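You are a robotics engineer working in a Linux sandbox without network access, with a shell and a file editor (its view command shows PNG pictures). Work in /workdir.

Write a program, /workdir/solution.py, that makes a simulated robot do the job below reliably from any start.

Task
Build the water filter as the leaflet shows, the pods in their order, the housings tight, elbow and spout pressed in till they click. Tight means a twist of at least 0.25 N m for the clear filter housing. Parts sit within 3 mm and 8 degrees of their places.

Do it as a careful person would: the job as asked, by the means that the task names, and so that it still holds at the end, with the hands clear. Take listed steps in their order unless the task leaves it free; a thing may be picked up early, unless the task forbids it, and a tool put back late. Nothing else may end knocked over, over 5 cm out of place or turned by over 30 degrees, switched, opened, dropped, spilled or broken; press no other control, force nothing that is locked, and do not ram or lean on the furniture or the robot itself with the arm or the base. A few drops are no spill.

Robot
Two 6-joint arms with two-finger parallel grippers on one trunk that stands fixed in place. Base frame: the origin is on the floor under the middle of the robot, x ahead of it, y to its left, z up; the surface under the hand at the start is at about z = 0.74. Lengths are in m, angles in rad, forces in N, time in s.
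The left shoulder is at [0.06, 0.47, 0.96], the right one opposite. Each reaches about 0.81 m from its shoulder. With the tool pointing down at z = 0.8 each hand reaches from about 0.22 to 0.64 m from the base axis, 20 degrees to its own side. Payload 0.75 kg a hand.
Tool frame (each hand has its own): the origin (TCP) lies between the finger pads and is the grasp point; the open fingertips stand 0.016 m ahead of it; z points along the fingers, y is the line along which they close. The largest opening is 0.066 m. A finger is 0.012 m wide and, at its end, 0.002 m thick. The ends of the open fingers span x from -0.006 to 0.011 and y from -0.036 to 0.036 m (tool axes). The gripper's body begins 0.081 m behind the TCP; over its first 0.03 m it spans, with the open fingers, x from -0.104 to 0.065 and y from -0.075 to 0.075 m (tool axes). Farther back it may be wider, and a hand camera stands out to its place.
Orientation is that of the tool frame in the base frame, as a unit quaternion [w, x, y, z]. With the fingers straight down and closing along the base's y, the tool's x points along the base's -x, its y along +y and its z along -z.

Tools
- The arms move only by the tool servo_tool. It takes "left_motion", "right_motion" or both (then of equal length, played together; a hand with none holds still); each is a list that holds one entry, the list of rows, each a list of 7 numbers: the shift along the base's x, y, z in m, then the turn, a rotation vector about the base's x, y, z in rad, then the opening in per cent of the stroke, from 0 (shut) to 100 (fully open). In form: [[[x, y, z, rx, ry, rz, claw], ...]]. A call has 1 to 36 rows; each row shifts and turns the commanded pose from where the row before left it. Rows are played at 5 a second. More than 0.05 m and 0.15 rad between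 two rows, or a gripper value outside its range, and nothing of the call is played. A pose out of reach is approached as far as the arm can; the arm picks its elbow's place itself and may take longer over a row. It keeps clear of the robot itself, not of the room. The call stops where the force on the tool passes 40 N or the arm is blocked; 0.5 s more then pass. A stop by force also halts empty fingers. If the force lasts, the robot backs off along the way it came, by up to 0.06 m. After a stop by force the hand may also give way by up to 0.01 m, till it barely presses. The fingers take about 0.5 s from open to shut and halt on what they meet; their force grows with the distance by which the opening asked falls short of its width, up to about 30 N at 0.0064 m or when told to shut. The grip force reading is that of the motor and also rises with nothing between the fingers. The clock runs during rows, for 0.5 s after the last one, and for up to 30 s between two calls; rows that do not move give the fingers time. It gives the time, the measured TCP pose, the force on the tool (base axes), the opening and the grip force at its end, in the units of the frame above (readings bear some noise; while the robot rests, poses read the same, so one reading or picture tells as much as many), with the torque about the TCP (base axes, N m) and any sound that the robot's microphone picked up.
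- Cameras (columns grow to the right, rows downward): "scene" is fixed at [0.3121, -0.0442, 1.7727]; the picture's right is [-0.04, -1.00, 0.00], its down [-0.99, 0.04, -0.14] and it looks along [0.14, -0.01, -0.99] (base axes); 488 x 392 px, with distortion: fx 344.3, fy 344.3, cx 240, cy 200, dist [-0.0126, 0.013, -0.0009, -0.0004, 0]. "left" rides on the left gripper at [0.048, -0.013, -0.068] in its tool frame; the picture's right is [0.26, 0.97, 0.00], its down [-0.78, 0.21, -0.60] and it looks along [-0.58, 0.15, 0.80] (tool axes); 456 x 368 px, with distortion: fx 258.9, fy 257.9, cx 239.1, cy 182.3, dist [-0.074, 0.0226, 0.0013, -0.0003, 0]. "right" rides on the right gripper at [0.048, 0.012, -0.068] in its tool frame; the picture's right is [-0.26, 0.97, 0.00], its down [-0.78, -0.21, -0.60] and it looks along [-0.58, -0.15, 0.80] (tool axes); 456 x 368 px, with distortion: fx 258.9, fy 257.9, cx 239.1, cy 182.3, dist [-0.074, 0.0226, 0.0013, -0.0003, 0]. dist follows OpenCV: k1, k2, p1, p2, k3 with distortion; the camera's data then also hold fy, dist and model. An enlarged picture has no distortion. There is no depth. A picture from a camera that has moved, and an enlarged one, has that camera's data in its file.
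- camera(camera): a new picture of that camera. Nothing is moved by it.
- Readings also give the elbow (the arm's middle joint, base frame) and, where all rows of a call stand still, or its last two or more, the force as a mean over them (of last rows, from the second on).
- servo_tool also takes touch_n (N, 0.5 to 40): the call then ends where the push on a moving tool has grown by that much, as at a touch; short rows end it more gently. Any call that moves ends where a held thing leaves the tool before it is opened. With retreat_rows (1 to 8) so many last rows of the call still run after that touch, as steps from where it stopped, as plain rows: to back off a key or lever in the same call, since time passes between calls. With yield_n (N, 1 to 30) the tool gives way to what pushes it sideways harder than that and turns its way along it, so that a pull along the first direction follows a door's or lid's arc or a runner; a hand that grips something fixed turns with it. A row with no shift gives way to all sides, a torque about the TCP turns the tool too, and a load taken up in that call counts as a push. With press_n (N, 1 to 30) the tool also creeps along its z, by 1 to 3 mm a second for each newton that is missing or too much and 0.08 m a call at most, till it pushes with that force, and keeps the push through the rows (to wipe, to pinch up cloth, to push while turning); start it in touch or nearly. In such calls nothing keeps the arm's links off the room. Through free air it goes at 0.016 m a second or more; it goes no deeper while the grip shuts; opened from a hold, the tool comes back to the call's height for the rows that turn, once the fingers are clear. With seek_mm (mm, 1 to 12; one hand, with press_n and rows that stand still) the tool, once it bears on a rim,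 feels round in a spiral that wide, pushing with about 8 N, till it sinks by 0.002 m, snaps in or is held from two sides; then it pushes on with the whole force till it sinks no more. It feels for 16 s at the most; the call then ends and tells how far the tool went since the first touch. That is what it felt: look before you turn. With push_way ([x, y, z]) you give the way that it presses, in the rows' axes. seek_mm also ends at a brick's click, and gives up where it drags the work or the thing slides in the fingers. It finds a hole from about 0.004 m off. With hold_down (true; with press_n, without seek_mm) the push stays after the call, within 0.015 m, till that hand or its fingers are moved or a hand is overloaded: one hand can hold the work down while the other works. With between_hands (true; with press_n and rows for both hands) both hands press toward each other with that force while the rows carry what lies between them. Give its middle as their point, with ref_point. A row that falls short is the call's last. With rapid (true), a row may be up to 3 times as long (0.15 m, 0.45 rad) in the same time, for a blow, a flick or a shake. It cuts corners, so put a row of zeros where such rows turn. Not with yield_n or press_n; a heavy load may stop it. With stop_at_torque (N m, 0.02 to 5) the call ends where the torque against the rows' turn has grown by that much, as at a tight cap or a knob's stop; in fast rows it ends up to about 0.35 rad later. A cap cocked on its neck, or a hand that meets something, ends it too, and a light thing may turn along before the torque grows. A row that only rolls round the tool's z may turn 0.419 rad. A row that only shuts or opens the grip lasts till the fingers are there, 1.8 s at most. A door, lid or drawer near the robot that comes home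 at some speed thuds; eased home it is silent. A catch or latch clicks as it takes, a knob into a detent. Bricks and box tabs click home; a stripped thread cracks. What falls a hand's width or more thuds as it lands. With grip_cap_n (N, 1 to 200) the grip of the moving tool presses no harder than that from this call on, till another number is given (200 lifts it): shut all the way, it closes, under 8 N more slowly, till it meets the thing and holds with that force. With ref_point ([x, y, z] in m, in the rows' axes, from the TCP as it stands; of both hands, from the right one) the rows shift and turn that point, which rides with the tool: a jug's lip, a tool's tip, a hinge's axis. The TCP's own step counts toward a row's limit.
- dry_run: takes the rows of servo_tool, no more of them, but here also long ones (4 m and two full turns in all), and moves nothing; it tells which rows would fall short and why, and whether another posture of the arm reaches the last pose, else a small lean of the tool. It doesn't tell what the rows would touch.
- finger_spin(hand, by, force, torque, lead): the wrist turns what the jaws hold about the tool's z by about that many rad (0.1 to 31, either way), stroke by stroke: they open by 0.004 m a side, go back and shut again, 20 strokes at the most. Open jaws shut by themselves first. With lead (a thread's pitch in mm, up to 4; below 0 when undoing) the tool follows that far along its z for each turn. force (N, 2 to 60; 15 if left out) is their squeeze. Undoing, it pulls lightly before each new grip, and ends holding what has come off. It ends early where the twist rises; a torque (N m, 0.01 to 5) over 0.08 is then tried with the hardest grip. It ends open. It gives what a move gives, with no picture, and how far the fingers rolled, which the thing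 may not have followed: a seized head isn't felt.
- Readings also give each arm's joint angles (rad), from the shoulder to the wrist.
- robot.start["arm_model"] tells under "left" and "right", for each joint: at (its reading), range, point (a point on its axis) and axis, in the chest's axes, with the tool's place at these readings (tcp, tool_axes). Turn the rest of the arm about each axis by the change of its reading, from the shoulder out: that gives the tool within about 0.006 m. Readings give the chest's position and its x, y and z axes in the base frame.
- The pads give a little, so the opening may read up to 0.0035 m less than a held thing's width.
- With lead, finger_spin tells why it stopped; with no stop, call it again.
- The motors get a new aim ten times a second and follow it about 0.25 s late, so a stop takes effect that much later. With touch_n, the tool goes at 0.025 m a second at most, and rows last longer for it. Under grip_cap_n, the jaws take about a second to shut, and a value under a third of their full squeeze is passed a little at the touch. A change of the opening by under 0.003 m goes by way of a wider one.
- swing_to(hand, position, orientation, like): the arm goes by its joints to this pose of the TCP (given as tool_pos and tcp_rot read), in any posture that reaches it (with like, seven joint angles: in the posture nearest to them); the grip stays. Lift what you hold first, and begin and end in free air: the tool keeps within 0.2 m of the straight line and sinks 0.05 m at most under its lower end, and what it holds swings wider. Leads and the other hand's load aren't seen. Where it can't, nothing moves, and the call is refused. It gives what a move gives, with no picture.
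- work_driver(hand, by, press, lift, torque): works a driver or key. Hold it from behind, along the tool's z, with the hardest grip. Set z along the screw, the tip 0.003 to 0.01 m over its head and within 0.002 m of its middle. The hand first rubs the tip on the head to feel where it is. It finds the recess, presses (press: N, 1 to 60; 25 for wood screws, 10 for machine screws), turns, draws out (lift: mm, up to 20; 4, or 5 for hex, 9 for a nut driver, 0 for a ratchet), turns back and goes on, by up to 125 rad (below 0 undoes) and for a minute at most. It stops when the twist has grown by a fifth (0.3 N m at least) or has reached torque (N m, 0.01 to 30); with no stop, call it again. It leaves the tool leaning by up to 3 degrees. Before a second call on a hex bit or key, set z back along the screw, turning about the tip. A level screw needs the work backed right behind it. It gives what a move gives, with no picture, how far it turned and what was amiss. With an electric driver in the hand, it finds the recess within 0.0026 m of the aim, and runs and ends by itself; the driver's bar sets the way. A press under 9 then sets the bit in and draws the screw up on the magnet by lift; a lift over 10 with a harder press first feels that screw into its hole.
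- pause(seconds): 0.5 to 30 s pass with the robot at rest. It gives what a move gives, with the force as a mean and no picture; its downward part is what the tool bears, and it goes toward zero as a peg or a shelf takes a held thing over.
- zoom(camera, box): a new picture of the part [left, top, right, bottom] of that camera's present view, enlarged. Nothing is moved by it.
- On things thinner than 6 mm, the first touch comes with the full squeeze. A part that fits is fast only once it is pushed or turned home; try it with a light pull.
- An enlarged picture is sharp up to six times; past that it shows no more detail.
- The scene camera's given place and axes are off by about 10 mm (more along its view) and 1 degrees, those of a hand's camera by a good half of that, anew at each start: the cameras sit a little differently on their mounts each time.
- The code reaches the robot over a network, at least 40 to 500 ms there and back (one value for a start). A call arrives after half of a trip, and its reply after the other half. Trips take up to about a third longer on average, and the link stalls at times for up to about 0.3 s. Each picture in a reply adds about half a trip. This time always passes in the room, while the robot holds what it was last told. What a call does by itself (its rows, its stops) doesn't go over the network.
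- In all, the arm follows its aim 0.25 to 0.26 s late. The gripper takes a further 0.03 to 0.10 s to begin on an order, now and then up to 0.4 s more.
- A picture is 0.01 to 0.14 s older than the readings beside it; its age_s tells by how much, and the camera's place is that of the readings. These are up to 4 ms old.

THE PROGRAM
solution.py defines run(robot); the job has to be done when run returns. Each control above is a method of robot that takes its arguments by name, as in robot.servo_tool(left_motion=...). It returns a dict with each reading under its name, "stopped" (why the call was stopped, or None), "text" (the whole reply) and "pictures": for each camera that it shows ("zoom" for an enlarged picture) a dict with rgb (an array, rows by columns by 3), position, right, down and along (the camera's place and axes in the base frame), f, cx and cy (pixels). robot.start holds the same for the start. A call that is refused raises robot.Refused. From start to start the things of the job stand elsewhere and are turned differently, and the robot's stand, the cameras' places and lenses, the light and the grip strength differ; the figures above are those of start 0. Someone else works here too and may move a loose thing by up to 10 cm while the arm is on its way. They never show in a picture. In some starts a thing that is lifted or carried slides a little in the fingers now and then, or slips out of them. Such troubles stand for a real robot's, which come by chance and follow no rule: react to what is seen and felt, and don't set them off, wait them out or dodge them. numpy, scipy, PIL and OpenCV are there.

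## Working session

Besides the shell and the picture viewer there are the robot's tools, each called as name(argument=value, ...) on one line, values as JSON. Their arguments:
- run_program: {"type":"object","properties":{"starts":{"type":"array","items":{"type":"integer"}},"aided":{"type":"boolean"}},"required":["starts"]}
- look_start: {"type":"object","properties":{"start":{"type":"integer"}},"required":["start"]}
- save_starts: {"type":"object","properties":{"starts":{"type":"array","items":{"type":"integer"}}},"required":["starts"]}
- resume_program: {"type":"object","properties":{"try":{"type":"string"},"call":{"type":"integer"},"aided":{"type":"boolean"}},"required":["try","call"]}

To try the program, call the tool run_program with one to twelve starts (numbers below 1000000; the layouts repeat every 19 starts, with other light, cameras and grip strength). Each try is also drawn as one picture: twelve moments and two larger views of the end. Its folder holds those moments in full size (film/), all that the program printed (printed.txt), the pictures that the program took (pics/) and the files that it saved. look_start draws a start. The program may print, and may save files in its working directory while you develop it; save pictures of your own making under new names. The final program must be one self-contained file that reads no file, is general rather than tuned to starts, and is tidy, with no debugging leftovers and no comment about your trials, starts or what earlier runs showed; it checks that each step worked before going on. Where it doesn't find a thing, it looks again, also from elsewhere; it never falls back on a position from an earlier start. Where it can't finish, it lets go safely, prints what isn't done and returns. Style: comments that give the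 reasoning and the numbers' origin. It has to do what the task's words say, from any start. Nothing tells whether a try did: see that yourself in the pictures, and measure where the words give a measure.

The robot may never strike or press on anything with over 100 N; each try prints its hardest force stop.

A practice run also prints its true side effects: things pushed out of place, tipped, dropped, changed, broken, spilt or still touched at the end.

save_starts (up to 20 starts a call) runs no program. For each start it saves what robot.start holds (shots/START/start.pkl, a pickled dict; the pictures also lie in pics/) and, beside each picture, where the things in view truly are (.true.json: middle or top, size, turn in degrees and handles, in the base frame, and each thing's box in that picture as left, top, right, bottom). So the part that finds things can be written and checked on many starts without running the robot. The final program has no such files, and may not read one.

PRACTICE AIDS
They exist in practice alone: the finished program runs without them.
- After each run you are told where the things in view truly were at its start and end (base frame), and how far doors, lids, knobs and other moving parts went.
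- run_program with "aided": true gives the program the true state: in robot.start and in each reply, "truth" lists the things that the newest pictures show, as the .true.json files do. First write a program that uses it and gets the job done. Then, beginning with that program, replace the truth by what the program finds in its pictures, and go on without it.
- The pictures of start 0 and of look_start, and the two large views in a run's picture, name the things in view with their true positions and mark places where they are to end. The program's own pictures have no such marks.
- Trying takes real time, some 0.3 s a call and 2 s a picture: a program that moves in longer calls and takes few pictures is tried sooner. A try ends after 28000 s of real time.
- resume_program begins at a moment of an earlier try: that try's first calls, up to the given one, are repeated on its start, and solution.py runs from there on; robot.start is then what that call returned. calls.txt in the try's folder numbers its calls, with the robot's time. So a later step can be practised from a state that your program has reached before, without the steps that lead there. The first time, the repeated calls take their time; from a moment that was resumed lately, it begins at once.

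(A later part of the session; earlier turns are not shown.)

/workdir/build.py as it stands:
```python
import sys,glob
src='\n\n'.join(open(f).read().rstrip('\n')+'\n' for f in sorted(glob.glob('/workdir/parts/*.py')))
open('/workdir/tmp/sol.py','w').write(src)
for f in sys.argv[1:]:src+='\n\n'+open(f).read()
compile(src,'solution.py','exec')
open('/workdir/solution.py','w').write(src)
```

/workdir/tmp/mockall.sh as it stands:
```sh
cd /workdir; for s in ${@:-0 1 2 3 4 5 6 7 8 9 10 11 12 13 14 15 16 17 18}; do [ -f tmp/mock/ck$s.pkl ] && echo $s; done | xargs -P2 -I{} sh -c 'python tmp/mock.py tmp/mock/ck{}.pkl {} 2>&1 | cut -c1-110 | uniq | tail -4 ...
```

```bash
cd /workdir && cat parts/60_planning.py; sed -n '1,/^class Freedom/p' parts/30_vision.py
```

```text
# ---------------------------------------------------------------- planning
# Plans keep clear of the joints' ends, of a straight elbow and of a straight wrist.
EASY_LOW = np.array([-2.0, -1.2, 0.45, -2.85, 0.17, -2.85])
EASY_HIGH = np.array([2.0, 1.212, 2.8, 2.85, 2.08, 2.85])
PAD = 3 * MM * X     # the fingertips' middle is this far off the tool's axis
PADS = PAD + 10 * MM * Z


class Grasps:
    """Ways to hold a part, as tool poses in its frame. Runs of `alike` differ only by a turn about its axis.

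    A grasp never turns out quite as planned, so one that has been made may use up the plan's reserves.
    """

    def __init__(self, kind, poses, widths, costs, made=False):
        self.poses, self.widths, self.costs = poses, widths, costs
        self.leeway = (6 if made else 0.3) * MM     # how much sooner than the part the fingertips may touch down
        self.flattest = (82 if made else 70.5) * DEG
        self.low, self.high = np.array([EASY_LOW, EASY_HIGH]) + 0.6 * made * np.array(
            [JOINT_LOW - EASY_LOW, JOINT_HIGH - EASY_HIGH])
        self.alike = 1 if kind.pointed else 36
        self.openings = np.minimum(widths + 0.018, STROKE)
        # How far back the hand must be for its fingertips to clear the part by 2 cm.
        x, _, z = np.moveaxis(apply(inv(poses), kind.surface[::3]), -1, 0)
        self.backs = np.maximum(0.036 - np.where(np.abs(x) < 0.025, z, 0).min(1), 0.04)


def crowding(distance, margin):
    """What it costs to come that near to something: little beyond the margin, ever more within it."""
    room = np.maximum(distance, -MM) - margin
    return np.where(distance > 0, 2.5 * np.exp(-room / (4 * MM)) + (np.minimum(room, 0) / (1.2 * MM)) ** 2, np.inf)


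@cache
def all_grasps(kind):
    poses, widths, costs = [], [], []
    for grip in kind.grips:
        for pitch in grip.pitches:
            ring = (shift(MM * (grip.height * Z + grip.aside * X)) @ leaning(np.array(grip.bearings) * DEG, pitch * DEG)
                    @ shift(-PAD - MM * (grip.edgeward * X + grip.ahead * Z)))
            for run in np.split(ring, len(ring) if kind.pointed else 1):
                fingers, palm = (gaps(apply(run[0], points), [Thing(kind, np.eye(4))], 0.03).min()
                                 for points in (finger_points((grip.width + 2) * MM)[0], PALMS[0].surface))
                if fingers > 0 and palm > 4 * MM:
                    poses += list(run)
                    widths += [grip.width * MM] * len(run)
                    costs += [grip.cost + crowding(palm, 6 * MM)] * len(run)
    return Grasps(kind, np.array(poses), np.array(widths), np.array(costs))


def present_grasps(kind, hold, width):
    """The one grasp that a hand has, with all the turns about the part's axis that change nothing."""
    turns = turn(Z, np.arange(1 if kind.pointed else 36) * 10 * DEG)
    return Grasps(kind, turns @ inv(hold), np.full(len(turns), width), np.zeros(len(turns)), made=True)


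def finger_points(openings):
    return np.concatenate([finger.surface + side * np.reshape(openings, (-1, 1, 1)) / 2 * Y
                           for finger, side in zip(FINGERS, (1, -1))], 1)


def arm_points(arm, q, openings):
    """For each posture, points on the fingers, the palm and the underside of the forearm."""
    elbow, wrist, tool = arm.links(q + arm.joint_error)
    forearm = np.linspace(wrist, elbow, 12, axis=1)[:, :8, None] + 0.035 * unit(spokes(1, 1)[::2] - Z)
    return arm.base_error + np.concatenate(
        [apply(tool, finger_points(openings)), apply(tool, arm.palm.surface), forearm.reshape(len(q), -1, 3)], 1)


def drawn_back(tool, distance):
    """The tool moved back along its fingers; a flat hand also rises, clear of the table and of a straight wrist."""
    pitch = np.arctan2(-tool[..., 2, 0], -tool[..., 2, 2])
    return tool @ turn(Y, 0.4 * (pitch - np.clip(pitch, -35 * DEG, 35 * DEG))) @ shift(-np.multiply.outer(distance, Z))


def headroom(part, obstacles):
    """How far the part has to be lifted to come free."""
    surface = apply(part.T, part.shape.surface)
    return next((lift for lift in np.arange(0.025, 0.14, 0.005)
                 if gaps(surface + lift * Z, obstacles, 0.02).min() > 0.015), 0.04)


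class Site:
    """A pose at which a hand is to take up or set down a part, with the cost of each grasp there.

    The open hand comes and goes along its fingers; the loaded one straight up or down, by rise.
    """

    def __init__(self, hand, part, grasps, obstacles, extra=0.0, rise=None):
        self.hand, self.part, self.grasps, self.obstacles = hand, part, grasps, obstacles
        self.rise = headroom(part, obstacles) if rise is None else rise
        self.cost, self.checked = np.full(len(grasps.poses), np.inf, np.float32), np.zeros(len(grasps.poses), bool)
        index = np.flatnonzero(grasps.poses[:, :3, 2] @ part.T[2, :3] < -np.cos(grasps.flattest))
        for stops in (1, 3):
            tools = self.stops(index)[:stops]
            q = hand.arm.joints(tools)
            easy = np.all((q > grasps.low) & (q < grasps.high) & (np.abs(q - q[0]) < 1), (0, 2))
            index, q, tool = index[easy], q[:, easy], tools[0, easy]
        self.cost[index] = (
            extra + grasps.costs[index]
            + ((np.arccos(np.minimum(-tool[:, 2, 2], 1)) - 28 * DEG) / (28 * DEG)) ** 2
            + 3 * np.clip(tool[:, 2, 0] + 0.3, 0, 1)     # the camera sees best from below the fingers
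            + 2 * np.abs(tool[:, 2, 1])                  # fingers side by side disturb a part least
            # The arm follows its orders badly when stretched out or with a straight wrist.
            + 40 * np.clip(1 - q[..., 2].min(0), 0, 1) ** 3 + 40 * np.clip(0.6 - q[..., 4].min(0), 0, 1) ** 3
            + 600 * np.clip(q[0, :, 1] - 1.12, 0, 1) ** 2 + 0.15 * (q[0, :, 3] ** 2 + q[0, :, 5] ** 2)
            # What has gone wrong is better tried from another side.
            + sum(3 * np.exp(-np.sum(((tool - T)[:, :3] / (0.6, 0.6, 0.6, 0.03)) ** 2, (1, 2))) for T in hand.mishaps))

    def stops(self, index):
        """The tool's poses: at the part, drawn back, and lifted."""
        at = self.part.T @ self.grasps.poses[index]
        return np.stack([at, drawn_back(at, self.grasps.backs[index]), shift(self.rise * Z) @ at])

    def check(self, index):
        """Adds to these grasps' costs for each thing that the arm comes near."""
        arm, (at, back, lifted) = self.hand.arm, self.stops(index)
        q = arm.joints(np.concatenate([at, (at + back) / 2, back, (at + lifted) / 2, lifted]))
        points = arm_points(arm, q, np.tile(self.grasps.openings[index], 5)).reshape(5, len(index), -1, 3)
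        points = np.concatenate([points, points[2::2] + 0.025 * Z, points[2:3] + 0.05 * Z])    # and on, upward
        # The fingertips may all but touch; the farther back, the more room is asked.
        margin = np.minimum(0.06 * (0.016 - apply(inv(at[0]), points[0, 0])[:, 2]), 6 * MM)
        leeway = np.where(margin < 1.5 * MM, self.grasps.leeway, 0)
        for _, near, distance in nearby(points.reshape(-1, 3), self.obstacles, 0.018):
            cost, (_, grasp, point) = np.zeros(len(index)), np.unravel_index(near, points.shape[:3])
            np.maximum.at(cost, grasp, crowding(distance + leeway[point], margin[point]))
            self.cost[index] += cost
        self.checked[index] = True


Move = namedtuple("Move", "cost sites choices")
NO_MOVE = Move(np.inf, (), ())


def best_move(sites, limit=np.inf, rigid=False):
    """The cheapest grasp that serves at all the sites; unless rigid, a round part may end turned any way.

    Looking for collisions is the dear part, so it is done only for the grasps that are in the lead.
    """
    alike = 1 if rigid else sites[0].grasps.alike
    while True:
        tables = [site.cost.reshape(-1, alike) for site in sites]
        total = sum(table.min(1) for table in tables)
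        row = total.argmin()
        if total[row] >= limit:
            return NO_MOVE
        choices = [row * alike + table[row].argmin() for table in tables]
        if all(site.checked[k] for site, k in zip(sites, choices)):
            return Move(total[row], sites, choices)
        for site, table, k in zip(sites, tables, choices):
            if not site.checked[k]:
                open_ = np.flatnonzero(~site.checked & np.isfinite(site.cost + np.repeat(total, alike)))
                promise = site.cost[open_] + total[open_ // alike] - table.min(1)[open_ // alike]
                site.check(open_[np.argsort(promise)[:24]])


def best_site(sites):
    """The best of several ways to set down what a hand holds."""
    best = NO_MOVE
    for site in sorted(sites, key=lambda site: site.cost.min()):
        best = min(best, best_move([site], best.cost), key=lambda move: move.cost)
    return best


def best_chain(layers):
    """The first of the cheapest moves that take a part to one place of each layer in turn, with the cost of all.

    A place is a pair of sites, one for each hand.
    """
    alike = layers[0][0][0].grasps.alike
    while all(layers):
        tables = [np.array([[site.cost for site in place] for place in layer]).reshape(len(layer), 2, -1, alike).min(3)
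                  for layer in layers]
        arriving = [tables[-1]]     # by place, hand and grasp: the cost of setting it down there and of all that follows
        for table in tables[-2::-1]:
            onward = (table + arriving[0].min(0)).min((1, 2))
            arriving.insert(0, table + onward[:, None, None])
        if onward.min() == np.inf:
            break
        here, moves = onward.argmin(), []
        for k in range(len(layers) - 1):
            there, hand, _ = np.unravel_index((tables[k][here] + arriving[k + 1]).argmin(), tables[k + 1].shape)
            moves.append(best_move([layers[k][here][hand], layers[k + 1][there][hand]]))
            here = there
        cost = sum(move.cost for move in moves)
        if cost < onward.min() + 1.5 * len(moves) - 1:
            return moves[0]._replace(cost=cost)
    return NO_MOVE


def raised(arm, q, height):
    """The posture with the tool lifted to that height, and drawn in as far as the arm's reach demands."""
    T = arm.tool(q)
    T[2, 3] = max(T[2, 3], height)
    for posture in arm.joints(shift(np.outer(np.arange(0, 0.12, 0.01), unit((arm.shoulder - T[:3, 3]) * (1 - Z)))) @ T):
        if np.all((posture > EASY_LOW - 0.1) & (posture < EASY_HIGH + 0.06) & (np.abs(posture - q) < 1.5)):
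            return posture
    return q - (T[2, 3] - arm.tool(q)[2, 3]) / norm(T[:2, 3] - arm.shoulder[:2]) * np.eye(6)[1]


def route(arm, q, obstacles, load):
    """Stops on a way to q that clears the obstacles: up, across and down, no higher than need be."""
    ways, ends = [], arm.tool(np.array([arm.goal, q]))[:, :3, 3]
    for height in (0, 0.86, 0.9, 0.94, 0.98, 1.02, 1.07):
        stops = [raised(arm, arm.goal, height), raised(arm, q, height), q]
        stops = [stop for stop, other in zip(stops, (arm.goal, q)) if norm(stop - other) > 0.02] + [q]
        path = np.vstack([np.linspace(a, b, int(norm(b - a) / 0.045) + 2) for a, b in zip([arm.goal, *stops], stops)])
        tools = arm.tool(path)
        points = np.concatenate([arm_points(arm, path, max(arm.opening, arm.width)), apply(tools, load)], 1)
        room = gaps(points.reshape(-1, 3), obstacles, 0.025).reshape(len(path), -1).min(1)
        # On the way 25 mm are wanted; near its ends, no more than can be had there.
        wanted = np.minimum((room[[0, -1], None] + 0.25 * norm(tools[:, :3, 3] - ends[:, None])).min(0), 0.025)
        ways.append((np.max(wanted - room), room.min() - min(room[0], room[-1], 3 * MM), stops))
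        if ways[-1][0] < 4 * MM:
            break
    _, worst, stops = min(ways, key=lambda way: way[0])
    if worst < -2 * MM:
        raise Setback("no free way")
    return stops
# ---------------------------------------------------------------- pictures
# A picture is boiled down to its edge points, each with its direction and the colour
# on its inner side. Things are found by laying their edges onto those.
BINS = 16        # directions that the coarse search tells apart
SKEW = 7.0       # pixels that one radian between two edges' directions is worth
WORTH = 20       # the errors along an outline go together, so it tells no more than this many points


def sample(image, places):
    """The image at places (column, row) between its pixels."""
    padded = np.resize(places.astype(np.float32), (len(places) // 512 + 1, 512, 2))
    values = cv2.remap(image, padded, None, cv2.INTER_LINEAR, borderMode=cv2.BORDER_REPLICATE)
    return values.reshape((-1,) + image.shape[2:])[:len(places)]


def edge_points(picture):
    """Sight line (at depth 1), normal, strength and the colours behind each edge point."""
    rgb = cv2.GaussianBlur(np.asarray(picture["rgb"], np.float32), (0, 0), 0.8)
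    dx, dy = (cv2.Scharr(np.sqrt(rgb + 10), -1, *order) for order in ((1, 0), (0, 1)))
    a, b = (dx * dx - dy * dy).sum(2), 2 * (dx * dy).sum(2)
    slope = np.sqrt(np.hypot(a, b))
    grain = 3.2 * np.quantile(slope[::3, ::3], 0.4) + 0.6
    rows, columns = np.nonzero(slope[3:-3, 3:-3] > 0.7 * grain) + np.array([[3], [3]])
    angle = 0.5 * np.arctan2(*(cv2.GaussianBlur(m, (0, 0), 0.8)[rows, columns] for m in (b, a)))
    place, normal = np.stack([columns, rows], 1), np.stack([np.cos(angle), np.sin(angle)], 1)
    before, here, after = sample(slope, place - normal), slope[rows, columns], sample(slope, place + normal)
    peak = (here > before) & (here >= after)
    normal, here = normal[peak], here[peak]
    place = place[peak] + normal * (0.5 * (before - after)[peak] / ((before + after)[peak] - 2 * here))[:, None]
    place, normal = np.vstack([place, place]), np.vstack([normal, -normal])
    lens = np.array([[picture["f"], 0, picture["cx"] - 0.5],
                     [0, picture.get("fy", picture["f"]), picture["cy"] - 0.5], [0, 0, 1]])
    height, width = slope.shape
    border = [(3, height / 2), (width - 4, height / 2), (width / 2, 3), (width / 2, height - 4)]
    sight = cv2.undistortPoints(np.vstack([place, border])[:, None], lens,
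                                np.array(picture.get("dist", np.zeros(5)), float))[:, 0]
    strength = np.tile(1 / (1 + (grain / here) ** 3), 2)
    return sight[:-4], normal, strength, sample(rgb, place - 2 * normal), sight[-4:]


def whitest(pictures):
    """The colour that a camera gives to white: that of the plate and the leaflet."""
    rgb = np.concatenate([np.reshape(p["rgb"], (-1, 3))[::7] for p in pictures]).astype(float)
    level = rgb.min(1)
    return rgb[(level >= np.quantile(level, 0.95)) & (level <= np.quantile(level, 0.99))].mean(0)


def told_pose(picture):
    U, _, Vt = np.linalg.svd(np.array([picture[axis] for axis in ("right", "down", "along")], float).T)
    return pose(U @ Vt, picture["position"])


def direction_bin(normal):
    return np.rint(np.arctan2(normal[..., 1], normal[..., 0]) * (BINS / 2 / np.pi)).astype(np.int32) % BINS


def remembered(method):
    def recall(self, *key):
        if key not in self.memo:
            self.memo[key] = method(self, *key)
        return self.memo[key]
    return recall


class View:
    """The edges in one or more pictures taken from the pose T, and the things that may block the sight."""
    shaded = False      # in the hand's own shadow, a dark edge may be of any colour

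    def __init__(self, pictures, T, white, blockers):
        self.pictures, self.T, self.blockers, self.f = pictures, T, blockers, pictures[0]["f"]
        sight, self.normal, self.strength, rgb, border = map(np.concatenate, zip(*map(edge_points, pictures)))
        self.place, self.low, self.high = self.f * sight, self.f * border.min(0), self.f * border.max(0)
        self.hsv = cv2.cvtColor((rgb / white).astype(np.float32)[None], cv2.COLOR_RGB2HSV)[0].T
        self.fingers = {thing: inv(T) @ thing.T for thing in blockers if norm(thing.middle - T[:3, 3]) < 0.1}
        self.memo = {}

    def in_the_way(self):
        """A hand's own fingers keep their place in the picture, wherever its camera turns out to be."""
        return [Thing(thing.shape, self.T @ self.fingers[thing]) if thing in self.fingers else thing
                for thing in self.blockers]

    def news(self, earlier):
        """This view without the edges that an earlier one from the same place had too."""
        new = copy(self)
        apart = earlier.tinted(0)[0].query(np.c_[self.place * earlier.f / self.f, SKEW * self.normal])[0]
        new.strength, new.memo = self.strength * (apart > 1.6), {}
        return new

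    @remembered
    def tinted(self, colour):
        """The edge points that bound that colour: a search tree over place and direction, and their weights."""
        hue, tolerance, *ranges = list(COLOURS.values())[colour]
        weight = np.clip(1.8 - np.abs((self.hsv[0] - hue + 180) % 360 - 180) / tolerance, 0, 1)
        for value, low, high in zip(self.hsv[1:], ranges[::2], ranges[1::2]):
            weight = weight * np.clip(0.5 + np.minimum(value - low, high - value) / 0.14, 0, 1)
        if self.shaded:
            weight = np.maximum(weight, 0.8 * np.clip((0.55 - self.hsv[2]) / 0.2, 0, 1))
        weight = weight * self.strength
        keep = weight > 0.2
        points = np.vstack([np.hstack([self.place, SKEW * self.normal])[keep], [0, 0, SKEW, 0]])
        return cKDTree(points, balanced_tree=False), np.append(weight[keep], 0)

    @remembered
    def response(self, colour, cell):
        """By direction, row and column of cells that many pixels wide: is such an edge about?"""
        tree, weight = self.tinted(colour)
        size = ((self.high - self.low) / cell).astype(int) + 1
        column, row = np.clip((tree.data[:, :2] - self.low) / cell, 0, size - 1).astype(int).T
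        table = np.zeros((BINS, size[1], size[0]), np.uint8)
        order = np.argsort(weight)
        table[direction_bin(tree.data[order, 2:]), row[order], column[order]] = 127 * weight[order]
        table = np.maximum(table, np.maximum(np.roll(table, 1, 0), np.roll(table, -1, 0)) // 4 * 3)
        cross = cv2.getStructuringElement(cv2.MORPH_CROSS, (3, 3))
        table = np.stack([plane // 2 + cv2.dilate(plane, cross) // 2 + cv2.dilate(plane, None) for plane in table])
        # Where edges run every way, as in print, a hit means little.
        table -= np.minimum(table, np.minimum(np.roll(table, BINS // 4, 0), np.roll(table, -BINS // 4, 0)) // 2)
        table[:, [0, -1]] = table[:, :, [0, -1]] = 0
        return table

    def hidden(self, points, things, own=None):
        """Walks from each point toward the camera and tells whether it runs into something."""
        steps = 0.012 * (1.07 ** np.arange(1, 30) - 1)
        steps = np.r_[steps, np.arange(0.08, min(0.95, norm(self.T[:3, 3] - points).max(initial=0)), 0.009)]
        sight = self.T[:3, 3] - points
        walked = np.minimum(steps, norm(sight)[:, None] - 0.02)
        walk = (points[:, None] + walked[..., None] * unit(sight)[:, None]).reshape(-1, 3)
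        # What a thing rests on or sits against must not hide the edge where they meet.
        leeway = np.minimum(0.15 * walked.ravel() - 3 * MM, 1.0 * MM)
        blocked = np.zeros(len(walk), bool)
        for thing, index, distance in nearby(walk, things, MM, opaque=True):
            blocked[index] |= distance < (-0.15 * MM if thing is own else leeway[index])
        return blocked.reshape(walked.shape).any(1)


class Outline:
    """Evenly spread samples of the edges that a view should show of a thing."""

    def __init__(self, thing, view, others=(), most=260):
        self.thing, self.view = thing, view
        self.edges, self.colours = thing.shape.edges(apply(inv(thing.T), view.T[:3, 3]))
        place, normal, depth = self.project()
        inside = np.flatnonzero(np.all((place > view.low) & (place < view.high), 1) & (depth > 0.03))
        blockers = {thing, *others, *view.in_the_way()} if others else {thing}
        for tried in (most, 3 * most):      # the second round is for a thing that is largely hidden
            for cell in 3 * 1.3 ** np.arange(14):
                key = np.c_[place // cell, direction_bin(normal) // 4, self.colours] @ [1e7, 1e3, 1e2, 1]
                keep = inside[np.unique(key[inside], return_index=True)[1]]
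                if len(keep) <= tried:
                    break
            keep = keep[~view.hidden(apply(thing.T, self.edges[keep, 0]), blockers, thing)]
            if len(keep) > most / 3 or cell == 3:
                break
        self.edges, self.colours = self.edges[keep], self.colours[keep]

    def pixels(self, M):
        """Columns, rows and depths of the samples, for poses M in the camera's frame."""
        points = np.c_[self.edges[:, 0], np.ones(len(self.edges))].T.astype(np.float32)
        x, y, z = (M[..., row, :].astype(np.float32) @ points for row in range(3))
        z = np.maximum(z, 0.01)
        return x / z * np.float32(self.view.f), y / z * np.float32(self.view.f), z

    def project(self):
        """Pixel, outward normal and depth of each sample."""
        M = inv(self.view.T) @ self.thing.T
        *place, depth = self.pixels(M)
        way, out = (v[:2] - v[2] * place / self.view.f for v in M[:3, :3] @ self.edges[:, 1:].transpose(1, 2, 0))
        side = np.sign(way[1] * out[0] - way[0] * out[1])
        return np.stack(place, 1), unit(np.stack([side * way[1], -side * way[0]], 1)), depth

    def coarse(self, M, cell):
        """For each of these like poses, about how many samples lie near a fitting edge."""
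        columns, rows, _ = self.pixels(M)
        bins, total = direction_bin(self.project()[1]), np.zeros(len(M))
        for colour in set(self.colours):
            table, own = self.view.response(colour, cell), self.colours == colour
            index = bins[own]
            for values, low, size in zip((rows, columns), self.view.low[::-1], table.shape[1:]):
                index = index * size + np.clip((values[:, own] - float(low)) / cell, 0, size - 1).astype(np.int32)
            total += table.take(index).sum(1) / 254
        return total

    def match(self, slack=1.0):
        """Each sample's weight as a match, its distance from that edge, and how that grows with a push."""
        place, normal, depth = self.project()
        # The shapes are good to about 0.4 mm, the edge points to about a pixel.
        tolerance = np.hypot(1.3, 0.4 * MM * self.view.f / depth)
        weight, miss = np.zeros((2, len(place)))
        for colour in set(self.colours):
            (tree, weights), own = self.view.tinted(colour), self.colours == colour
            index = tree.query(np.c_[place[own], SKEW * normal[own]])[1]
            gap, skew = place[own] - tree.data[index, :2], normal[own] - tree.data[index, 2:] / SKEW
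            miss[own] = np.sum(gap * normal[own], 1)
            apart = np.hypot(miss[own], 0.4 * norm(gap)) / (slack * tolerance[own])
            weight[own] = weights[index] * np.exp(-0.5 * (apart ** 2 + (norm(skew) / 0.4) ** 2))
        slope = np.c_[self.view.f * normal, -np.sum(normal * place, 1)] / depth[:, None] @ self.view.T[:3, :3].T
        return weight, miss / tolerance, slope / tolerance[:, None]


class Freedom:
```

```bash
cd /workdir && grep -q "Hand.higher" tmp/mock.py || sed -i '4a Hand.higher={}' tmp/mock.py; timeout 280 sh tmp/mockall.sh 2 8 | cut -c1-300; python build.py; cmp solution.py tmp/sol.py && wc -l solution.py
```

```text
[8] 8 20 seats 2 relays 445 calls 1247 s sim, 48 s cpu 168 MB
[2] 2 20 seats 2 relays 448 calls 1265 s sim, 49 s cpu 171 MB
2264 solution.py
```

```bash
cd /workdir && rm -rf tmp/parts_035 && cp -r parts tmp/parts_035 && cp solution.py tmp/solution_035.py; grep -c "DEV HARNESS" solution.py; ls tmp/halt 2>/dev/null; free -m | head -2
```

```text
0
               total        used        free      shared  buff/cache   available
Mem:            3984         407        3423          13         446        3576
```

run_program(starts=[90,91,92,93,94,95,96,97,98,99])

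```text
start 90: the program ran to its end; ended at 1927 s after 1134 calls; force stops 0; side effects: none; picture: runs/035_start90/film.png
truly, at the start (base frame, m): red sealing ring middle [0.39, 0.17, 0.762], turned -90.0 degrees; steel core tube middle [0.53, -0.265, 0.809], turned -90.0 degrees; blue end cap middle [0.324, 0.121, 0.754], turned -90.0 degrees; red sealing ring middle [0.39, 0.08, 0.762], turned -90.0 degrees; steel core tube middle [0.583, -0.265, 0.809], turned -90.0 degrees; blue end cap middle [0.581, 0.242, 0.76], turned -160.0 degrees; red sealing ring middle [0.39, -0.01, 0.762], turned -90.0 degrees; steel core tube middle [0.636, -0.265, 0.809], turned -90.0 degrees; blue end cap middle [0.333, 0.253, 0.757], turned -6.0 degrees; white cartridge middle [0.586, 0.182, 0.792], turned 88.0 degrees; black cartridge middle [0.417, -0.25, 0.792], turned -21.0 degrees; orange mineral pod middle [0.349, -0.26, 0.762], turned 175.0 degrees; green mineral pod middle [0.362, -0.096, 0.762], turned -149.0 degrees; yellow mineral pod middle [0.379, -0.184, 0.762], turned -54.0 degrees; purple mineral pod middle [0.498, -0.013, 0.762], turned -17.0 degrees; clear filter housing middle [0.489, 0.179, 0.808], turned -178.0 degrees
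truly, at the end (base frame, m): red sealing ring middle [0.598, 0.06, 0.784], turned -137.0 degrees; blue end cap middle [0.597, -0.12, 0.883], turned -177.0 degrees; red sealing ring middle [0.598, -0.031, 0.784], turned -67.0 degrees; blue end cap middle [0.598, -0.03, 0.884], turned -131.0 degrees; red sealing ring middle [0.598, -0.12, 0.784], turned -90.0 degrees; blue end cap middle [0.597, 0.06, 0.884], turned 174.0 degrees; white cartridge middle [0.598, 0.06, 0.836], turned 143.0 degrees; black cartridge middle [0.597, -0.029, 0.836], turned -108.0 degrees; orange mineral pod middle [0.597, -0.12, 0.806], turned 97.0 degrees; green mineral pod middle [0.597, -0.12, 0.826], turned 158.0 degrees; yellow mineral pod middle [0.597, -0.12, 0.846], turned -112.0 degrees; purple mineral pod middle [0.597, -0.12, 0.865], turned -33.0 degrees; clear filter housing middle [0.598, -0.03, 0.843], turned 85.0 degrees; clear filter housing middle [0.598, -0.12, 0.843], turned -1.0 degrees; clear filter housing middle [0.598, 0.06, 0.843], turned -94.0 degrees; green inlet elbow middle [0.589, 0.122, 0.784], turned -90.0 degrees

start 91: the program ran to its end; ended at 1668 s after 1013 calls; force stops 0; side effects: none; picture: runs/035_start91/film.png
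truly, at the start (base frame, m): red sealing ring middle [0.34, 0.17, 0.762], turned -90.0 degrees; steel core tube middle [0.48, -0.265, 0.809], turned -90.0 degrees; blue end cap middle [0.673, 0.12, 0.748], turned -83.0 degrees; red sealing ring middle [0.34, 0.08, 0.762], turned -90.0 degrees; steel core tube middle [0.533, -0.265, 0.809], turned -90.0 degrees; blue end cap middle [0.622, 0.25, 0.76], turned 142.0 degrees; red sealing ring middle [0.34, -0.01, 0.762], turned -90.0 degrees; steel core tube middle [0.586, -0.265, 0.809], turned -90.0 degrees; blue end cap middle [0.282, -0.187, 0.757], turned -165.0 degrees; white cartridge middle [0.682, -0.158, 0.78], turned -173.0 degrees; black cartridge middle [0.267, -0.089, 0.78], turned 33.0 degrees; orange mineral pod middle [0.655, -0.295, 0.75], turned 69.0 degrees; green mineral pod middle [0.355, -0.289, 0.762], turned 7.0 degrees; yellow mineral pod middle [0.295, -0.316, 0.762], turned 19.0 degrees; purple mineral pod middle [0.402, -0.187, 0.762], turned -47.0 degrees; clear filter housing middle [0.425, 0.132, 0.808], turned -144.0 degrees
truly, at the end (base frame, m): red sealing ring middle [0.549, 0.06, 0.784], turned 177.0 degrees; blue end cap middle [0.548, -0.03, 0.884], turned -94.0 degrees; red sealing ring middle [0.549, -0.029, 0.784], turned -68.0 degrees; blue end cap middle [0.548, 0.06, 0.884], turned 133.0 degrees; red sealing ring middle [0.548, -0.12, 0.784], turned -80.0 degrees; blue end cap middle [0.548, -0.12, 0.883], turned 72.0 degrees; white cartridge middle [0.548, 0.061, 0.836], turned 173.0 degrees; black cartridge middle [0.548, -0.03, 0.836], turned -49.0 degrees; orange mineral pod middle [0.548, -0.12, 0.806], turned 93.0 degrees; green mineral pod middle [0.549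, -0.12, 0.826], turned 53.0 degrees; yellow mineral pod middle [0.549, -0.12, 0.846], turned -62.0 degrees; purple mineral pod middle [0.548, -0.121, 0.865], turned -11.0 degrees; clear filter housing middle [0.548, -0.12, 0.843], turned 168.0 degrees; clear filter housing middle [0.548, 0.06, 0.843], turned 54.0 degrees; clear filter housing middle [0.548, -0.03, 0.843], turned 42.0 degrees; green inlet elbow middle [0.54, 0.122, 0.784], turned -90.0 degrees

start 92: the program ran to its end; ended at 1920 s after 1089 calls; force stops 0; side effects: none; picture: runs/035_start92/film.png
truly, at the start (base frame, m): red sealing ring middle [0.34, 0.17, 0.762], turned -90.0 degrees; steel core tube middle [0.48, -0.265, 0.809], turned -90.0 degrees; blue end cap middle [0.281, -0.146, 0.756], turned 38.0 degrees; red sealing ring middle [0.34, 0.08, 0.762], turned -90.0 degrees; steel core tube middle [0.533, -0.265, 0.809], turned -90.0 degrees; blue end cap middle [0.271, 0.101, 0.748], turned -32.0 degrees; red sealing ring middle [0.34, -0.01, 0.762], turned -90.0 degrees; steel core tube middle [0.586, -0.265, 0.809], turned -90.0 degrees; blue end cap middle [0.426, 0.153, 0.76], turned -122.0 degrees; white cartridge middle [0.352, -0.239, 0.792], turned -150.0 degrees; black cartridge middle [0.647, -0.265, 0.78], turned 7.0 degrees; orange mineral pod middle [0.647, -0.124, 0.75], turned 96.0 degrees; green mineral pod middle [0.277, -0.249, 0.757], turned 31.0 degrees; yellow mineral pod middle [0.351, -0.101, 0.762], turned 177.0 degrees; purple mineral pod middle [0.276, 0.007, 0.757], turned 79.0 degrees; clear filter housing middle [0.471, 0.226, 0.808], turned 18.0 degrees
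truly, at the end (base frame, m): red sealing ring middle [0.548, 0.059, 0.784], turned -129.0 degrees; blue end cap middle [0.549, -0.121, 0.883], turned -137.0 degrees; red sealing ring middle [0.549, -0.03, 0.784], turned -68.0 degrees; blue end cap middle [0.549, -0.03, 0.884], turned 125.0 degrees; red sealing ring middle [0.549, -0.12, 0.784], turned -73.0 degrees; blue end cap middle [0.549, 0.059, 0.884], turned -161.0 degrees; white cartridge middle [0.55, 0.06, 0.836], turned -56.0 degrees; black cartridge middle [0.549, -0.029, 0.836], turned 68.0 degrees; orange mineral pod middle [0.549, -0.12, 0.806], turned 121.0 degrees; green mineral pod middle [0.548, -0.119, 0.826], turned -138.0 degrees; yellow mineral pod middle [0.549, -0.12, 0.846], turned -173.0 degrees; purple mineral pod middle [0.549, -0.121, 0.865], turned -92.0 degrees; clear filter housing middle [0.548, -0.03, 0.843], turned 76.0 degrees; clear filter housing middle [0.548, -0.12, 0.843], turned -32.0 degrees; clear filter housing middle [0.549, 0.06, 0.843], turned 30.0 degrees; green inlet elbow middle [0.54, 0.122, 0.784], turned -90.0 degrees

start 93: the program ran to its end; ended at 1705 s after 1081 calls; force stops 0; side effects: none; picture: runs/035_start93/film.png
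truly, at the start (base frame, m): red sealing ring middle [0.34, 0.07, 0.762], turned -90.0 degrees; steel core tube middle [0.48, -0.365, 0.809], turned -90.0 degrees; blue end cap middle [0.296, -0.21, 0.76], turned 41.0 degrees; red sealing ring middle [0.34, -0.02, 0.762], turned -90.0 degrees; steel core tube middle [0.533, -0.365, 0.809], turned -90.0 degrees; blue end cap middle [0.652, 0.141, 0.748], turned 87.0 degrees; red sealing ring middle [0.34, -0.11, 0.762], turned -90.0 degrees; steel core tube middle [0.586, -0.365, 0.809], turned -90.0 degrees; blue end cap middle [0.645, -0.17, 0.748], turned 27.0 degrees; white cartridge middle [0.667, -0.254, 0.759], turned 87.0 degrees; black cartridge middle [0.674, -0.106, 0.759], turned -94.0 degrees; orange mineral pod middle [0.431, -0.285, 0.762], turned 16.0 degrees; green mineral pod middle [0.38, -0.207, 0.762], turned 179.0 degrees; yellow mineral pod middle [0.281, -0.348, 0.758], turned 165.0 degrees; purple mineral pod middle [0.428, -0.347, 0.762], turned 161.0 degrees; clear filter housing middle [0.429, -0.013, 0.808], turned -131.0 degrees
truly, at the end (base frame, m): red sealing ring middle [0.549, -0.04, 0.784], turned -50.0 degrees; blue end cap middle [0.548, -0.22, 0.883], turned -39.0 degrees; red sealing ring middle [0.548, -0.13, 0.784], turned -80.0 degrees; blue end cap middle [0.547, -0.04, 0.884], turned 100.0 degrees; red sealing ring middle [0.548, -0.219, 0.784], turned -58.0 degrees; blue end cap middle [0.549, -0.13, 0.884], turned 54.0 degrees; white cartridge middle [0.547, -0.04, 0.836], turned -70.0 degrees; black cartridge middle [0.549, -0.129, 0.836], turned 23.0 degrees; orange mineral pod middle [0.549, -0.22, 0.806], turned 8.0 degrees; green mineral pod middle [0.548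, -0.22, 0.826], turned 120.0 degrees; yellow mineral pod middle [0.548, -0.221, 0.846], turned 67.0 degrees; purple mineral pod middle [0.548, -0.221, 0.865], turned -136.0 degrees; clear filter housing middle [0.548, -0.22, 0.843], turned -162.0 degrees; clear filter housing middle [0.548, -0.13, 0.843], turned 77.0 degrees; clear filter housing middle [0.548, -0.04, 0.843], turned -11.0 degrees; green inlet elbow middle [0.54, 0.022, 0.784], turned -88.0 degrees

start 94: the program ran to its end; ended at 1885 s after 1125 calls; force stops 0; side effects: none; picture: runs/035_start94/film.png
truly, at the start (base frame, m): red sealing ring middle [0.34, 0.07, 0.762], turned -90.0 degrees; steel core tube middle [0.48, -0.365, 0.809], turned -90.0 degrees; blue end cap middle [0.403, 0.194, 0.76], turned 113.0 degrees; red sealing ring middle [0.34, -0.02, 0.762], turned -90.0 degrees; steel core tube middle [0.533, -0.365, 0.809], turned -90.0 degrees; blue end cap middle [0.267, -0.034, 0.748], turned -160.0 degrees; red sealing ring middle [0.34, -0.11, 0.762], turned -90.0 degrees; steel core tube middle [0.586, -0.365, 0.809], turned -90.0 degrees; blue end cap middle [0.571, 0.101, 0.76], turned 78.0 degrees; white cartridge middle [0.455, -0.254, 0.792], turned -95.0 degrees; black cartridge middle [0.27, -0.393, 0.78], turned 101.0 degrees; orange mineral pod middle [0.426, -0.326, 0.762], turned -168.0 degrees; green mineral pod middle [0.419, -0.066, 0.762], turned 125.0 degrees; yellow mineral pod middle [0.364, -0.337, 0.762], turned -86.0 degrees; purple mineral pod middle [0.27, -0.274, 0.755], turned 144.0 degrees; clear filter housing middle [0.659, 0.049, 0.796], turned 179.0 degrees
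truly, at the end (base frame, m): red sealing ring middle [0.549, -0.04, 0.784], turned -81.0 degrees; blue end cap middle [0.548, -0.04, 0.884], turned 41.0 degrees; red sealing ring middle [0.549, -0.129, 0.784], turned -91.0 degrees; blue end cap middle [0.549, -0.219, 0.883], turned 36.0 degrees; red sealing ring middle [0.549, -0.219, 0.784], turned -107.0 degrees; blue end cap middle [0.549, -0.13, 0.884], turned 111.0 degrees; white cartridge middle [0.548, -0.039, 0.836], turned -55.0 degrees; black cartridge middle [0.549, -0.13, 0.836], turned 163.0 degrees; orange mineral pod middle [0.549, -0.219, 0.806], turned -124.0 degrees; green mineral pod middle [0.55, -0.219, 0.826], turned 98.0 degrees; yellow mineral pod middle [0.55, -0.219, 0.846], turned -34.0 degrees; purple mineral pod middle [0.549, -0.219, 0.865], turned -9.0 degrees; clear filter housing middle [0.549, -0.13, 0.843], turned 122.0 degrees; clear filter housing middle [0.549, -0.22, 0.843], turned 101.0 degrees; clear filter housing middle [0.549, -0.04, 0.843], turned -139.0 degrees; green inlet elbow middle [0.54, 0.022, 0.784], turned -90.0 degrees

start 95: the program ran to its end; ended at 2303 s after 1139 calls; force stops 0; side effects: none; picture: runs/035_start95/film.png
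truly, at the start (base frame, m): red sealing ring middle [0.34, 0.17, 0.762], turned -90.0 degrees; steel core tube middle [0.48, -0.265, 0.809], turned -90.0 degrees; blue end cap middle [0.408, 0.05, 0.76], turned -2.0 degrees; red sealing ring middle [0.34, 0.08, 0.762], turned -90.0 degrees; steel core tube middle [0.533, -0.265, 0.809], turned -90.0 degrees; blue end cap middle [0.661, -0.091, 0.748], turned 107.0 degrees; red sealing ring middle [0.34, -0.01, 0.762], turned -90.0 degrees; steel core tube middle [0.586, -0.265, 0.809], turned -90.0 degrees; blue end cap middle [0.422, 0.187, 0.76], turned -47.0 degrees; white cartridge middle [0.454, -0.207, 0.792], turned -115.0 degrees; black cartridge middle [0.651, -0.282, 0.78], turned -22.0 degrees; orange mineral pod middle [0.415, -0.039, 0.762], turned -53.0 degrees; green mineral pod middle [0.411, -0.136, 0.762], turned 149.0 degrees; yellow mineral pod middle [0.401, -0.272, 0.762], turned 3.0 degrees; purple mineral pod middle [0.32, -0.266, 0.762], turned -38.0 degrees; clear filter housing middle [0.709, 0.079, 0.796], turned -21.0 degrees
truly, at the end (base frame, m): red sealing ring middle [0.549, 0.059, 0.784], turned -129.0 degrees; blue end cap middle [0.548, -0.03, 0.884], turned -21.0 degrees; red sealing ring middle [0.548, -0.031, 0.784], turned -82.0 degrees; blue end cap middle [0.548, -0.12, 0.883], turned 62.0 degrees; red sealing ring middle [0.549, -0.121, 0.784], turned -76.0 degrees; blue end cap middle [0.548, 0.059, 0.884], turned -93.0 degrees; white cartridge middle [0.548, 0.058, 0.836], turned -25.0 degrees; black cartridge middle [0.548, -0.03, 0.836], turned 47.0 degrees; orange mineral pod middle [0.549, -0.12, 0.806], turned -48.0 degrees; green mineral pod middle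 [0.548, -0.12, 0.826], turned 126.0 degrees; yellow mineral pod middle [0.548, -0.12, 0.846], turned 76.0 degrees; purple mineral pod middle [0.548, -0.12, 0.865], turned 13.0 degrees; clear filter housing middle [0.548, -0.121, 0.843], turned 88.0 degrees; clear filter housing middle [0.548, -0.031, 0.843], turned -149.0 degrees; clear filter housing middle [0.548, 0.059, 0.843], turned -138.0 degrees; green inlet elbow middle [0.54, 0.121, 0.784], turned -89.0 degrees
setback: the left arm stopped: stopped in row 12 (left hand): the held thing left the tool; the commanded pose is now the measured one

start 96: the program ran to its end; ended at 2058 s after 1168 calls; force stops 0; side effects: none; picture: runs/035_start96/film.png
truly, at the start (base frame, m): red sealing ring middle [0.34, 0.17, 0.762], turned -90.0 degrees; steel core tube middle [0.48, -0.265, 0.809], turned -90.0 degrees; blue end cap middle [0.631, -0.157, 0.758], turned -14.0 degrees; red sealing ring middle [0.34, 0.08, 0.762], turned -90.0 degrees; steel core tube middle [0.533, -0.265, 0.809], turned -90.0 degrees; blue end cap middle [0.648, 0.119, 0.748], turned -74.0 degrees; red sealing ring middle [0.34, -0.01, 0.762], turned -90.0 degrees; steel core tube middle [0.586, -0.265, 0.809], turned -90.0 degrees; blue end cap middle [0.404, 0.101, 0.76], turned 18.0 degrees; white cartridge middle [0.683, -0.291, 0.78], turned -111.0 degrees; black cartridge middle [0.654, -0.096, 0.78], turned -83.0 degrees; orange mineral pod middle [0.369, -0.245, 0.762], turned -179.0 degrees; green mineral pod middle [0.479, 0.185, 0.762], turned 73.0 degrees; yellow mineral pod middle [0.305, -0.209, 0.762], turned -165.0 degrees; purple mineral pod middle [0.27, -0.099, 0.75], turned -134.0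 degrees; clear filter housing middle [0.679, 0.2, 0.796], turned 129.0 degrees
truly, at the end (base frame, m): red sealing ring middle [0.549, 0.06, 0.784], turned -166.0 degrees; blue end cap middle [0.547, -0.119, 0.883], turned 50.0 degrees; red sealing ring middle [0.548, -0.03, 0.784], turned -73.0 degrees; blue end cap middle [0.548, -0.03, 0.884], turned -93.0 degrees; red sealing ring middle [0.549, -0.119, 0.784], turned -91.0 degrees; blue end cap middle [0.548, 0.059, 0.884], turned -15.0 degrees; white cartridge middle [0.548, 0.059, 0.836], turned -47.0 degrees; black cartridge middle [0.549, -0.03, 0.836], turned -147.0 degrees; orange mineral pod middle [0.548, -0.119, 0.806], turned -135.0 degrees; green mineral pod middle [0.548, -0.119, 0.826], turned 31.0 degrees; yellow mineral pod middle [0.548, -0.119, 0.846], turned -126.0 degrees; purple mineral pod middle [0.547, -0.12, 0.865], turned 86.0 degrees; clear filter housing middle [0.549, -0.12, 0.843], turned -158.0 degrees; clear filter housing middle [0.549, -0.03, 0.843], turned 84.0 degrees; clear filter housing middle [0.548, 0.06, 0.843], turned -168.0 degrees; green inlet elbow middle [0.54, 0.122, 0.784], turned -90.0 degrees
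setback: the housing is not where it was
setback: the left arm stopped: stopped in row 8 (left hand): the held thing left the tool; the commanded pose is now the measured one

start 97: the program ran to its end; ended at 1748 s after 1080 calls; force stops 0; side effects: none; picture: runs/035_start97/film.png
truly, at the start (base frame, m): red sealing ring middle [0.34, 0.17, 0.762], turned -90.0 degrees; steel core tube middle [0.48, -0.265, 0.809], turned -90.0 degrees; blue end cap middle [0.411, 0.146, 0.76], turned 134.0 degrees; red sealing ring middle [0.34, 0.08, 0.762], turned -90.0 degrees; steel core tube middle [0.533, -0.265, 0.809], turned -90.0 degrees; blue end cap middle [0.589, 0.182, 0.76], turned -12.0 degrees; red sealing ring middle [0.34, -0.01, 0.762], turned -90.0 degrees; steel core tube middle [0.586, -0.265, 0.809], turned -90.0 degrees; blue end cap middle [0.419, -0.117, 0.76], turned -139.0 degrees; white cartridge middle [0.683, -0.258, 0.759], turned 92.0 degrees; black cartridge middle [0.691, -0.174, 0.76], turned 90.0 degrees; orange mineral pod middle [0.277, -0.189, 0.757], turned 35.0 degrees; green mineral pod middle [0.278, -0.094, 0.757], turned 102.0 degrees; yellow mineral pod middle [0.361, -0.237, 0.762], turned 42.0 degrees; purple mineral pod middle [0.432, -0.261, 0.762], turned -9.0 degrees; clear filter housing middle [0.471, 0.247, 0.808], turned 1.0 degrees
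truly, at the end (base frame, m): red sealing ring middle [0.547, 0.059, 0.784], turned -132.0 degrees; blue end cap middle [0.547, -0.03, 0.884], turned 112.0 degrees; red sealing ring middle [0.547, -0.03, 0.784], turned -80.0 degrees; blue end cap middle [0.546, 0.059, 0.884], turned -41.0 degrees; red sealing ring middle [0.548, -0.12, 0.784], turned -80.0 degrees; blue end cap middle [0.547, -0.12, 0.883], turned -126.0 degrees; white cartridge middle [0.546, 0.06, 0.836], turned -91.0 degrees; black cartridge middle [0.548, -0.03, 0.836], turned -135.0 degrees; orange mineral pod middle [0.548, -0.12, 0.806], turned -77.0 degrees; green mineral pod middle [0.547, -0.119, 0.826], turned -67.0 degrees; yellow mineral pod middle [0.546, -0.12, 0.846], turned 85.0 degrees; purple mineral pod middle [0.547, -0.119, 0.865], turned 48.0 degrees; clear filter housing middle [0.547, -0.031, 0.843], turned 88.0 degrees; clear filter housing middle [0.547, 0.059, 0.843], turned -107.0 degrees; clear filter housing middle [0.547, -0.121, 0.843], turned 23.0 degrees; green inlet elbow middle [0.538, 0.121, 0.784], turned -90.0 degrees

start 98: the program ran to its end; ended at 1830 s after 1044 calls; force stops 0; side effects: none; picture: runs/035_start98/film.png
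truly, at the start (base frame, m): red sealing ring middle [0.34, 0.17, 0.762], turned -90.0 degrees; steel core tube middle [0.48, -0.265, 0.809], turned -90.0 degrees; blue end cap middle [0.332, 0.26, 0.76], turned 129.0 degrees; red sealing ring middle [0.34, 0.08, 0.762], turned -90.0 degrees; steel core tube middle [0.533, -0.265, 0.809], turned -90.0 degrees; blue end cap middle [0.585, 0.196, 0.76], turned -10.0 degrees; red sealing ring middle [0.34, -0.01, 0.762], turned -90.0 degrees; steel core tube middle [0.586, -0.265, 0.809], turned -90.0 degrees; blue end cap middle [0.268, -0.039, 0.748], turned 31.0 degrees; white cartridge middle [0.401, -0.272, 0.792], turned -18.0 degrees; black cartridge middle [0.661, -0.102, 0.78], turned 137.0 degrees; orange mineral pod middle [0.355, -0.078, 0.762], turned -158.0 degrees; green mineral pod middle [0.46, -0.161, 0.762], turned -116.0 degrees; yellow mineral pod middle [0.279, -0.305, 0.757], turned -107.0 degrees; purple mineral pod middle [0.456, -0.037, 0.762], turned -95.0 degrees; clear filter housing middle [0.533, 0.285, 0.808], turned -103.0 degrees
truly, at the end (base frame, m): red sealing ring middle [0.55, 0.059, 0.784], turned -163.0 degrees; blue end cap middle [0.55, 0.06, 0.884], turned 68.0 degrees; red sealing ring middle [0.549, -0.03, 0.784], turned -67.0 degrees; blue end cap middle [0.549, -0.031, 0.884], turned -88.0 degrees; red sealing ring middle [0.549, -0.12, 0.784], turned -37.0 degrees; blue end cap middle [0.55, -0.12, 0.883], turned -110.0 degrees; white cartridge middle [0.55, 0.059, 0.836], turned 108.0 degrees; black cartridge middle [0.549, -0.032, 0.836], turned 131.0 degrees; orange mineral pod middle [0.55, -0.12, 0.806], turned 146.0 degrees; green mineral pod middle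 [0.55, -0.12, 0.826], turned -101.0 degrees; yellow mineral pod middle [0.549, -0.12, 0.846], turned 131.0 degrees; purple mineral pod middle [0.549, -0.121, 0.865], turned -116.0 degrees; clear filter housing middle [0.549, 0.06, 0.843], turned -157.0 degrees; clear filter housing middle [0.549, -0.12, 0.843], turned 164.0 degrees; clear filter housing middle [0.549, -0.03, 0.843], turned 156.0 degrees; green inlet elbow middle [0.541, 0.122, 0.784], turned -90.0 degrees

start 99: the program ran to its end; ended at 1892 s after 1151 calls; force stops 0; side effects: none; picture: runs/035_start99/film.png
truly, at the start (base frame, m): red sealing ring middle [0.39, 0.12, 0.762], turned -90.0 degrees; steel core tube middle [0.53, -0.315, 0.809], turned -90.0 degrees; blue end cap middle [0.318, 0.151, 0.748], turned 11.0 degrees; red sealing ring middle [0.39, 0.03, 0.762], turned -90.0 degrees; steel core tube middle [0.583, -0.315, 0.809], turned -90.0 degrees; blue end cap middle [0.321, -0.018, 0.754], turned -92.0 degrees; red sealing ring middle [0.39, -0.06, 0.762], turned -90.0 degrees; steel core tube middle [0.636, -0.315, 0.809], turned -90.0 degrees; blue end cap middle [0.41, -0.222, 0.76], turned 108.0 degrees; white cartridge middle [0.716, -0.362, 0.78], turned 136.0 degrees; black cartridge middle [0.492, -0.132, 0.792], turned 113.0 degrees; orange mineral pod middle [0.357, -0.159, 0.762], turned 35.0 degrees; green mineral pod middle [0.32, -0.237, 0.755], turned -51.0 degrees; yellow mineral pod middle [0.376, -0.362, 0.762], turned 56.0 degrees; purple mineral pod middle [0.722, -0.301, 0.75], turned -95.0 degrees; clear filter housing middle [0.737, 0.15, 0.802], turned 167.0 degrees
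truly, at the end (base frame, m): red sealing ring middle [0.598, 0.01, 0.784], turned -81.0 degrees; blue end cap middle [0.597, 0.011, 0.884], turned 19.0 degrees; red sealing ring middle [0.598, -0.08, 0.784], turned -57.0 degrees; blue end cap middle [0.598, -0.081, 0.884], turned 134.0 degrees; red sealing ring middle [0.598, -0.17, 0.784], turned -87.0 degrees; blue end cap middle [0.598, -0.17, 0.883], turned 147.0 degrees; white cartridge middle [0.597, 0.01, 0.836], turned -160.0 degrees; black cartridge middle [0.597, -0.08, 0.836], turned 136.0 degrees; orange mineral pod middle [0.597, -0.169, 0.806], turned 68.0 degrees; green mineral pod middle [0.597, -0.169, 0.826], turned 135.0 degrees; yellow mineral pod middle [0.598, -0.17, 0.846], turned 133.0 degrees; purple mineral pod middle [0.597, -0.17, 0.865], turned -71.0 degrees; clear filter housing middle [0.598, -0.17, 0.843], turned -143.0 degrees; clear filter housing middle [0.598, 0.01, 0.843], turned -165.0 degrees; clear filter housing middle [0.598, -0.08, 0.843], turned -140.0 degrees; green inlet elbow middle [0.589, 0.072, 0.784], turned -90.0 degrees
```

```bash
cd /workdir; cmp solution.py tmp/solution_035.py && echo same; ls runs/035_start95 runs/035_start95/film; ls runs/035_start95/pics | tail -8; for s in 90 91 92 93 94 95 96 97 98 99; do echo "$s: $(cat runs/035_start$s/printed.txt | cut -c1-80 | tr '\n' '|')"; done; tail -5 runs/035_start95/calls.txt | cut -c1-200; grep -n "left the tool" runs/035_start9[56]/calls.txt | cut -c1-250; grep -c -i "torque grew" runs/035_start9*/calls.txt
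```

```text
same
runs/035_start95:
calls.txt
film
film.png
pics
printed.txt
solution.py

runs/035_start95/film:
00_0s.png
01_58s.png
02_103s.png
03_230s.png
04_375s.png
05_532s.png
06_808s.png
07_1051s.png
08_1292s.png
09_1593s.png
10_1863s.png
11_2303s.png
989_zoom.json
989_zoom.png
993_zoom.json
993_zoom.png
994_zoom.json
994_zoom.png
995_zoom.json
995_zoom.png
90: 
91: 
92: 
93: 
94: 
95: setback: the left arm stopped: stopped in row 12 (left hand): the held thing lef|
96: setback: the housing is not where it was|setback: the left arm stopped: stopped in row 8 (left hand): the held thing left|
97: 
98: 
99: 
1135 2297.5 s servo_tool
1136 2301.2 s servo_tool
1137 2301.7 s zoom
1138 2302.4 s zoom
1139 2303.1 s zoom
runs/035_start90/calls.txt:0
runs/035_start91/calls.txt:0
runs/035_start92/calls.txt:0
runs/035_start93/calls.txt:0
runs/035_start94/calls.txt:0
runs/035_start95/calls.txt:0
runs/035_start96/calls.txt:0
runs/035_start97/calls.txt:0
runs/035_start98/calls.txt:0
runs/035_start99/calls.txt:0
```

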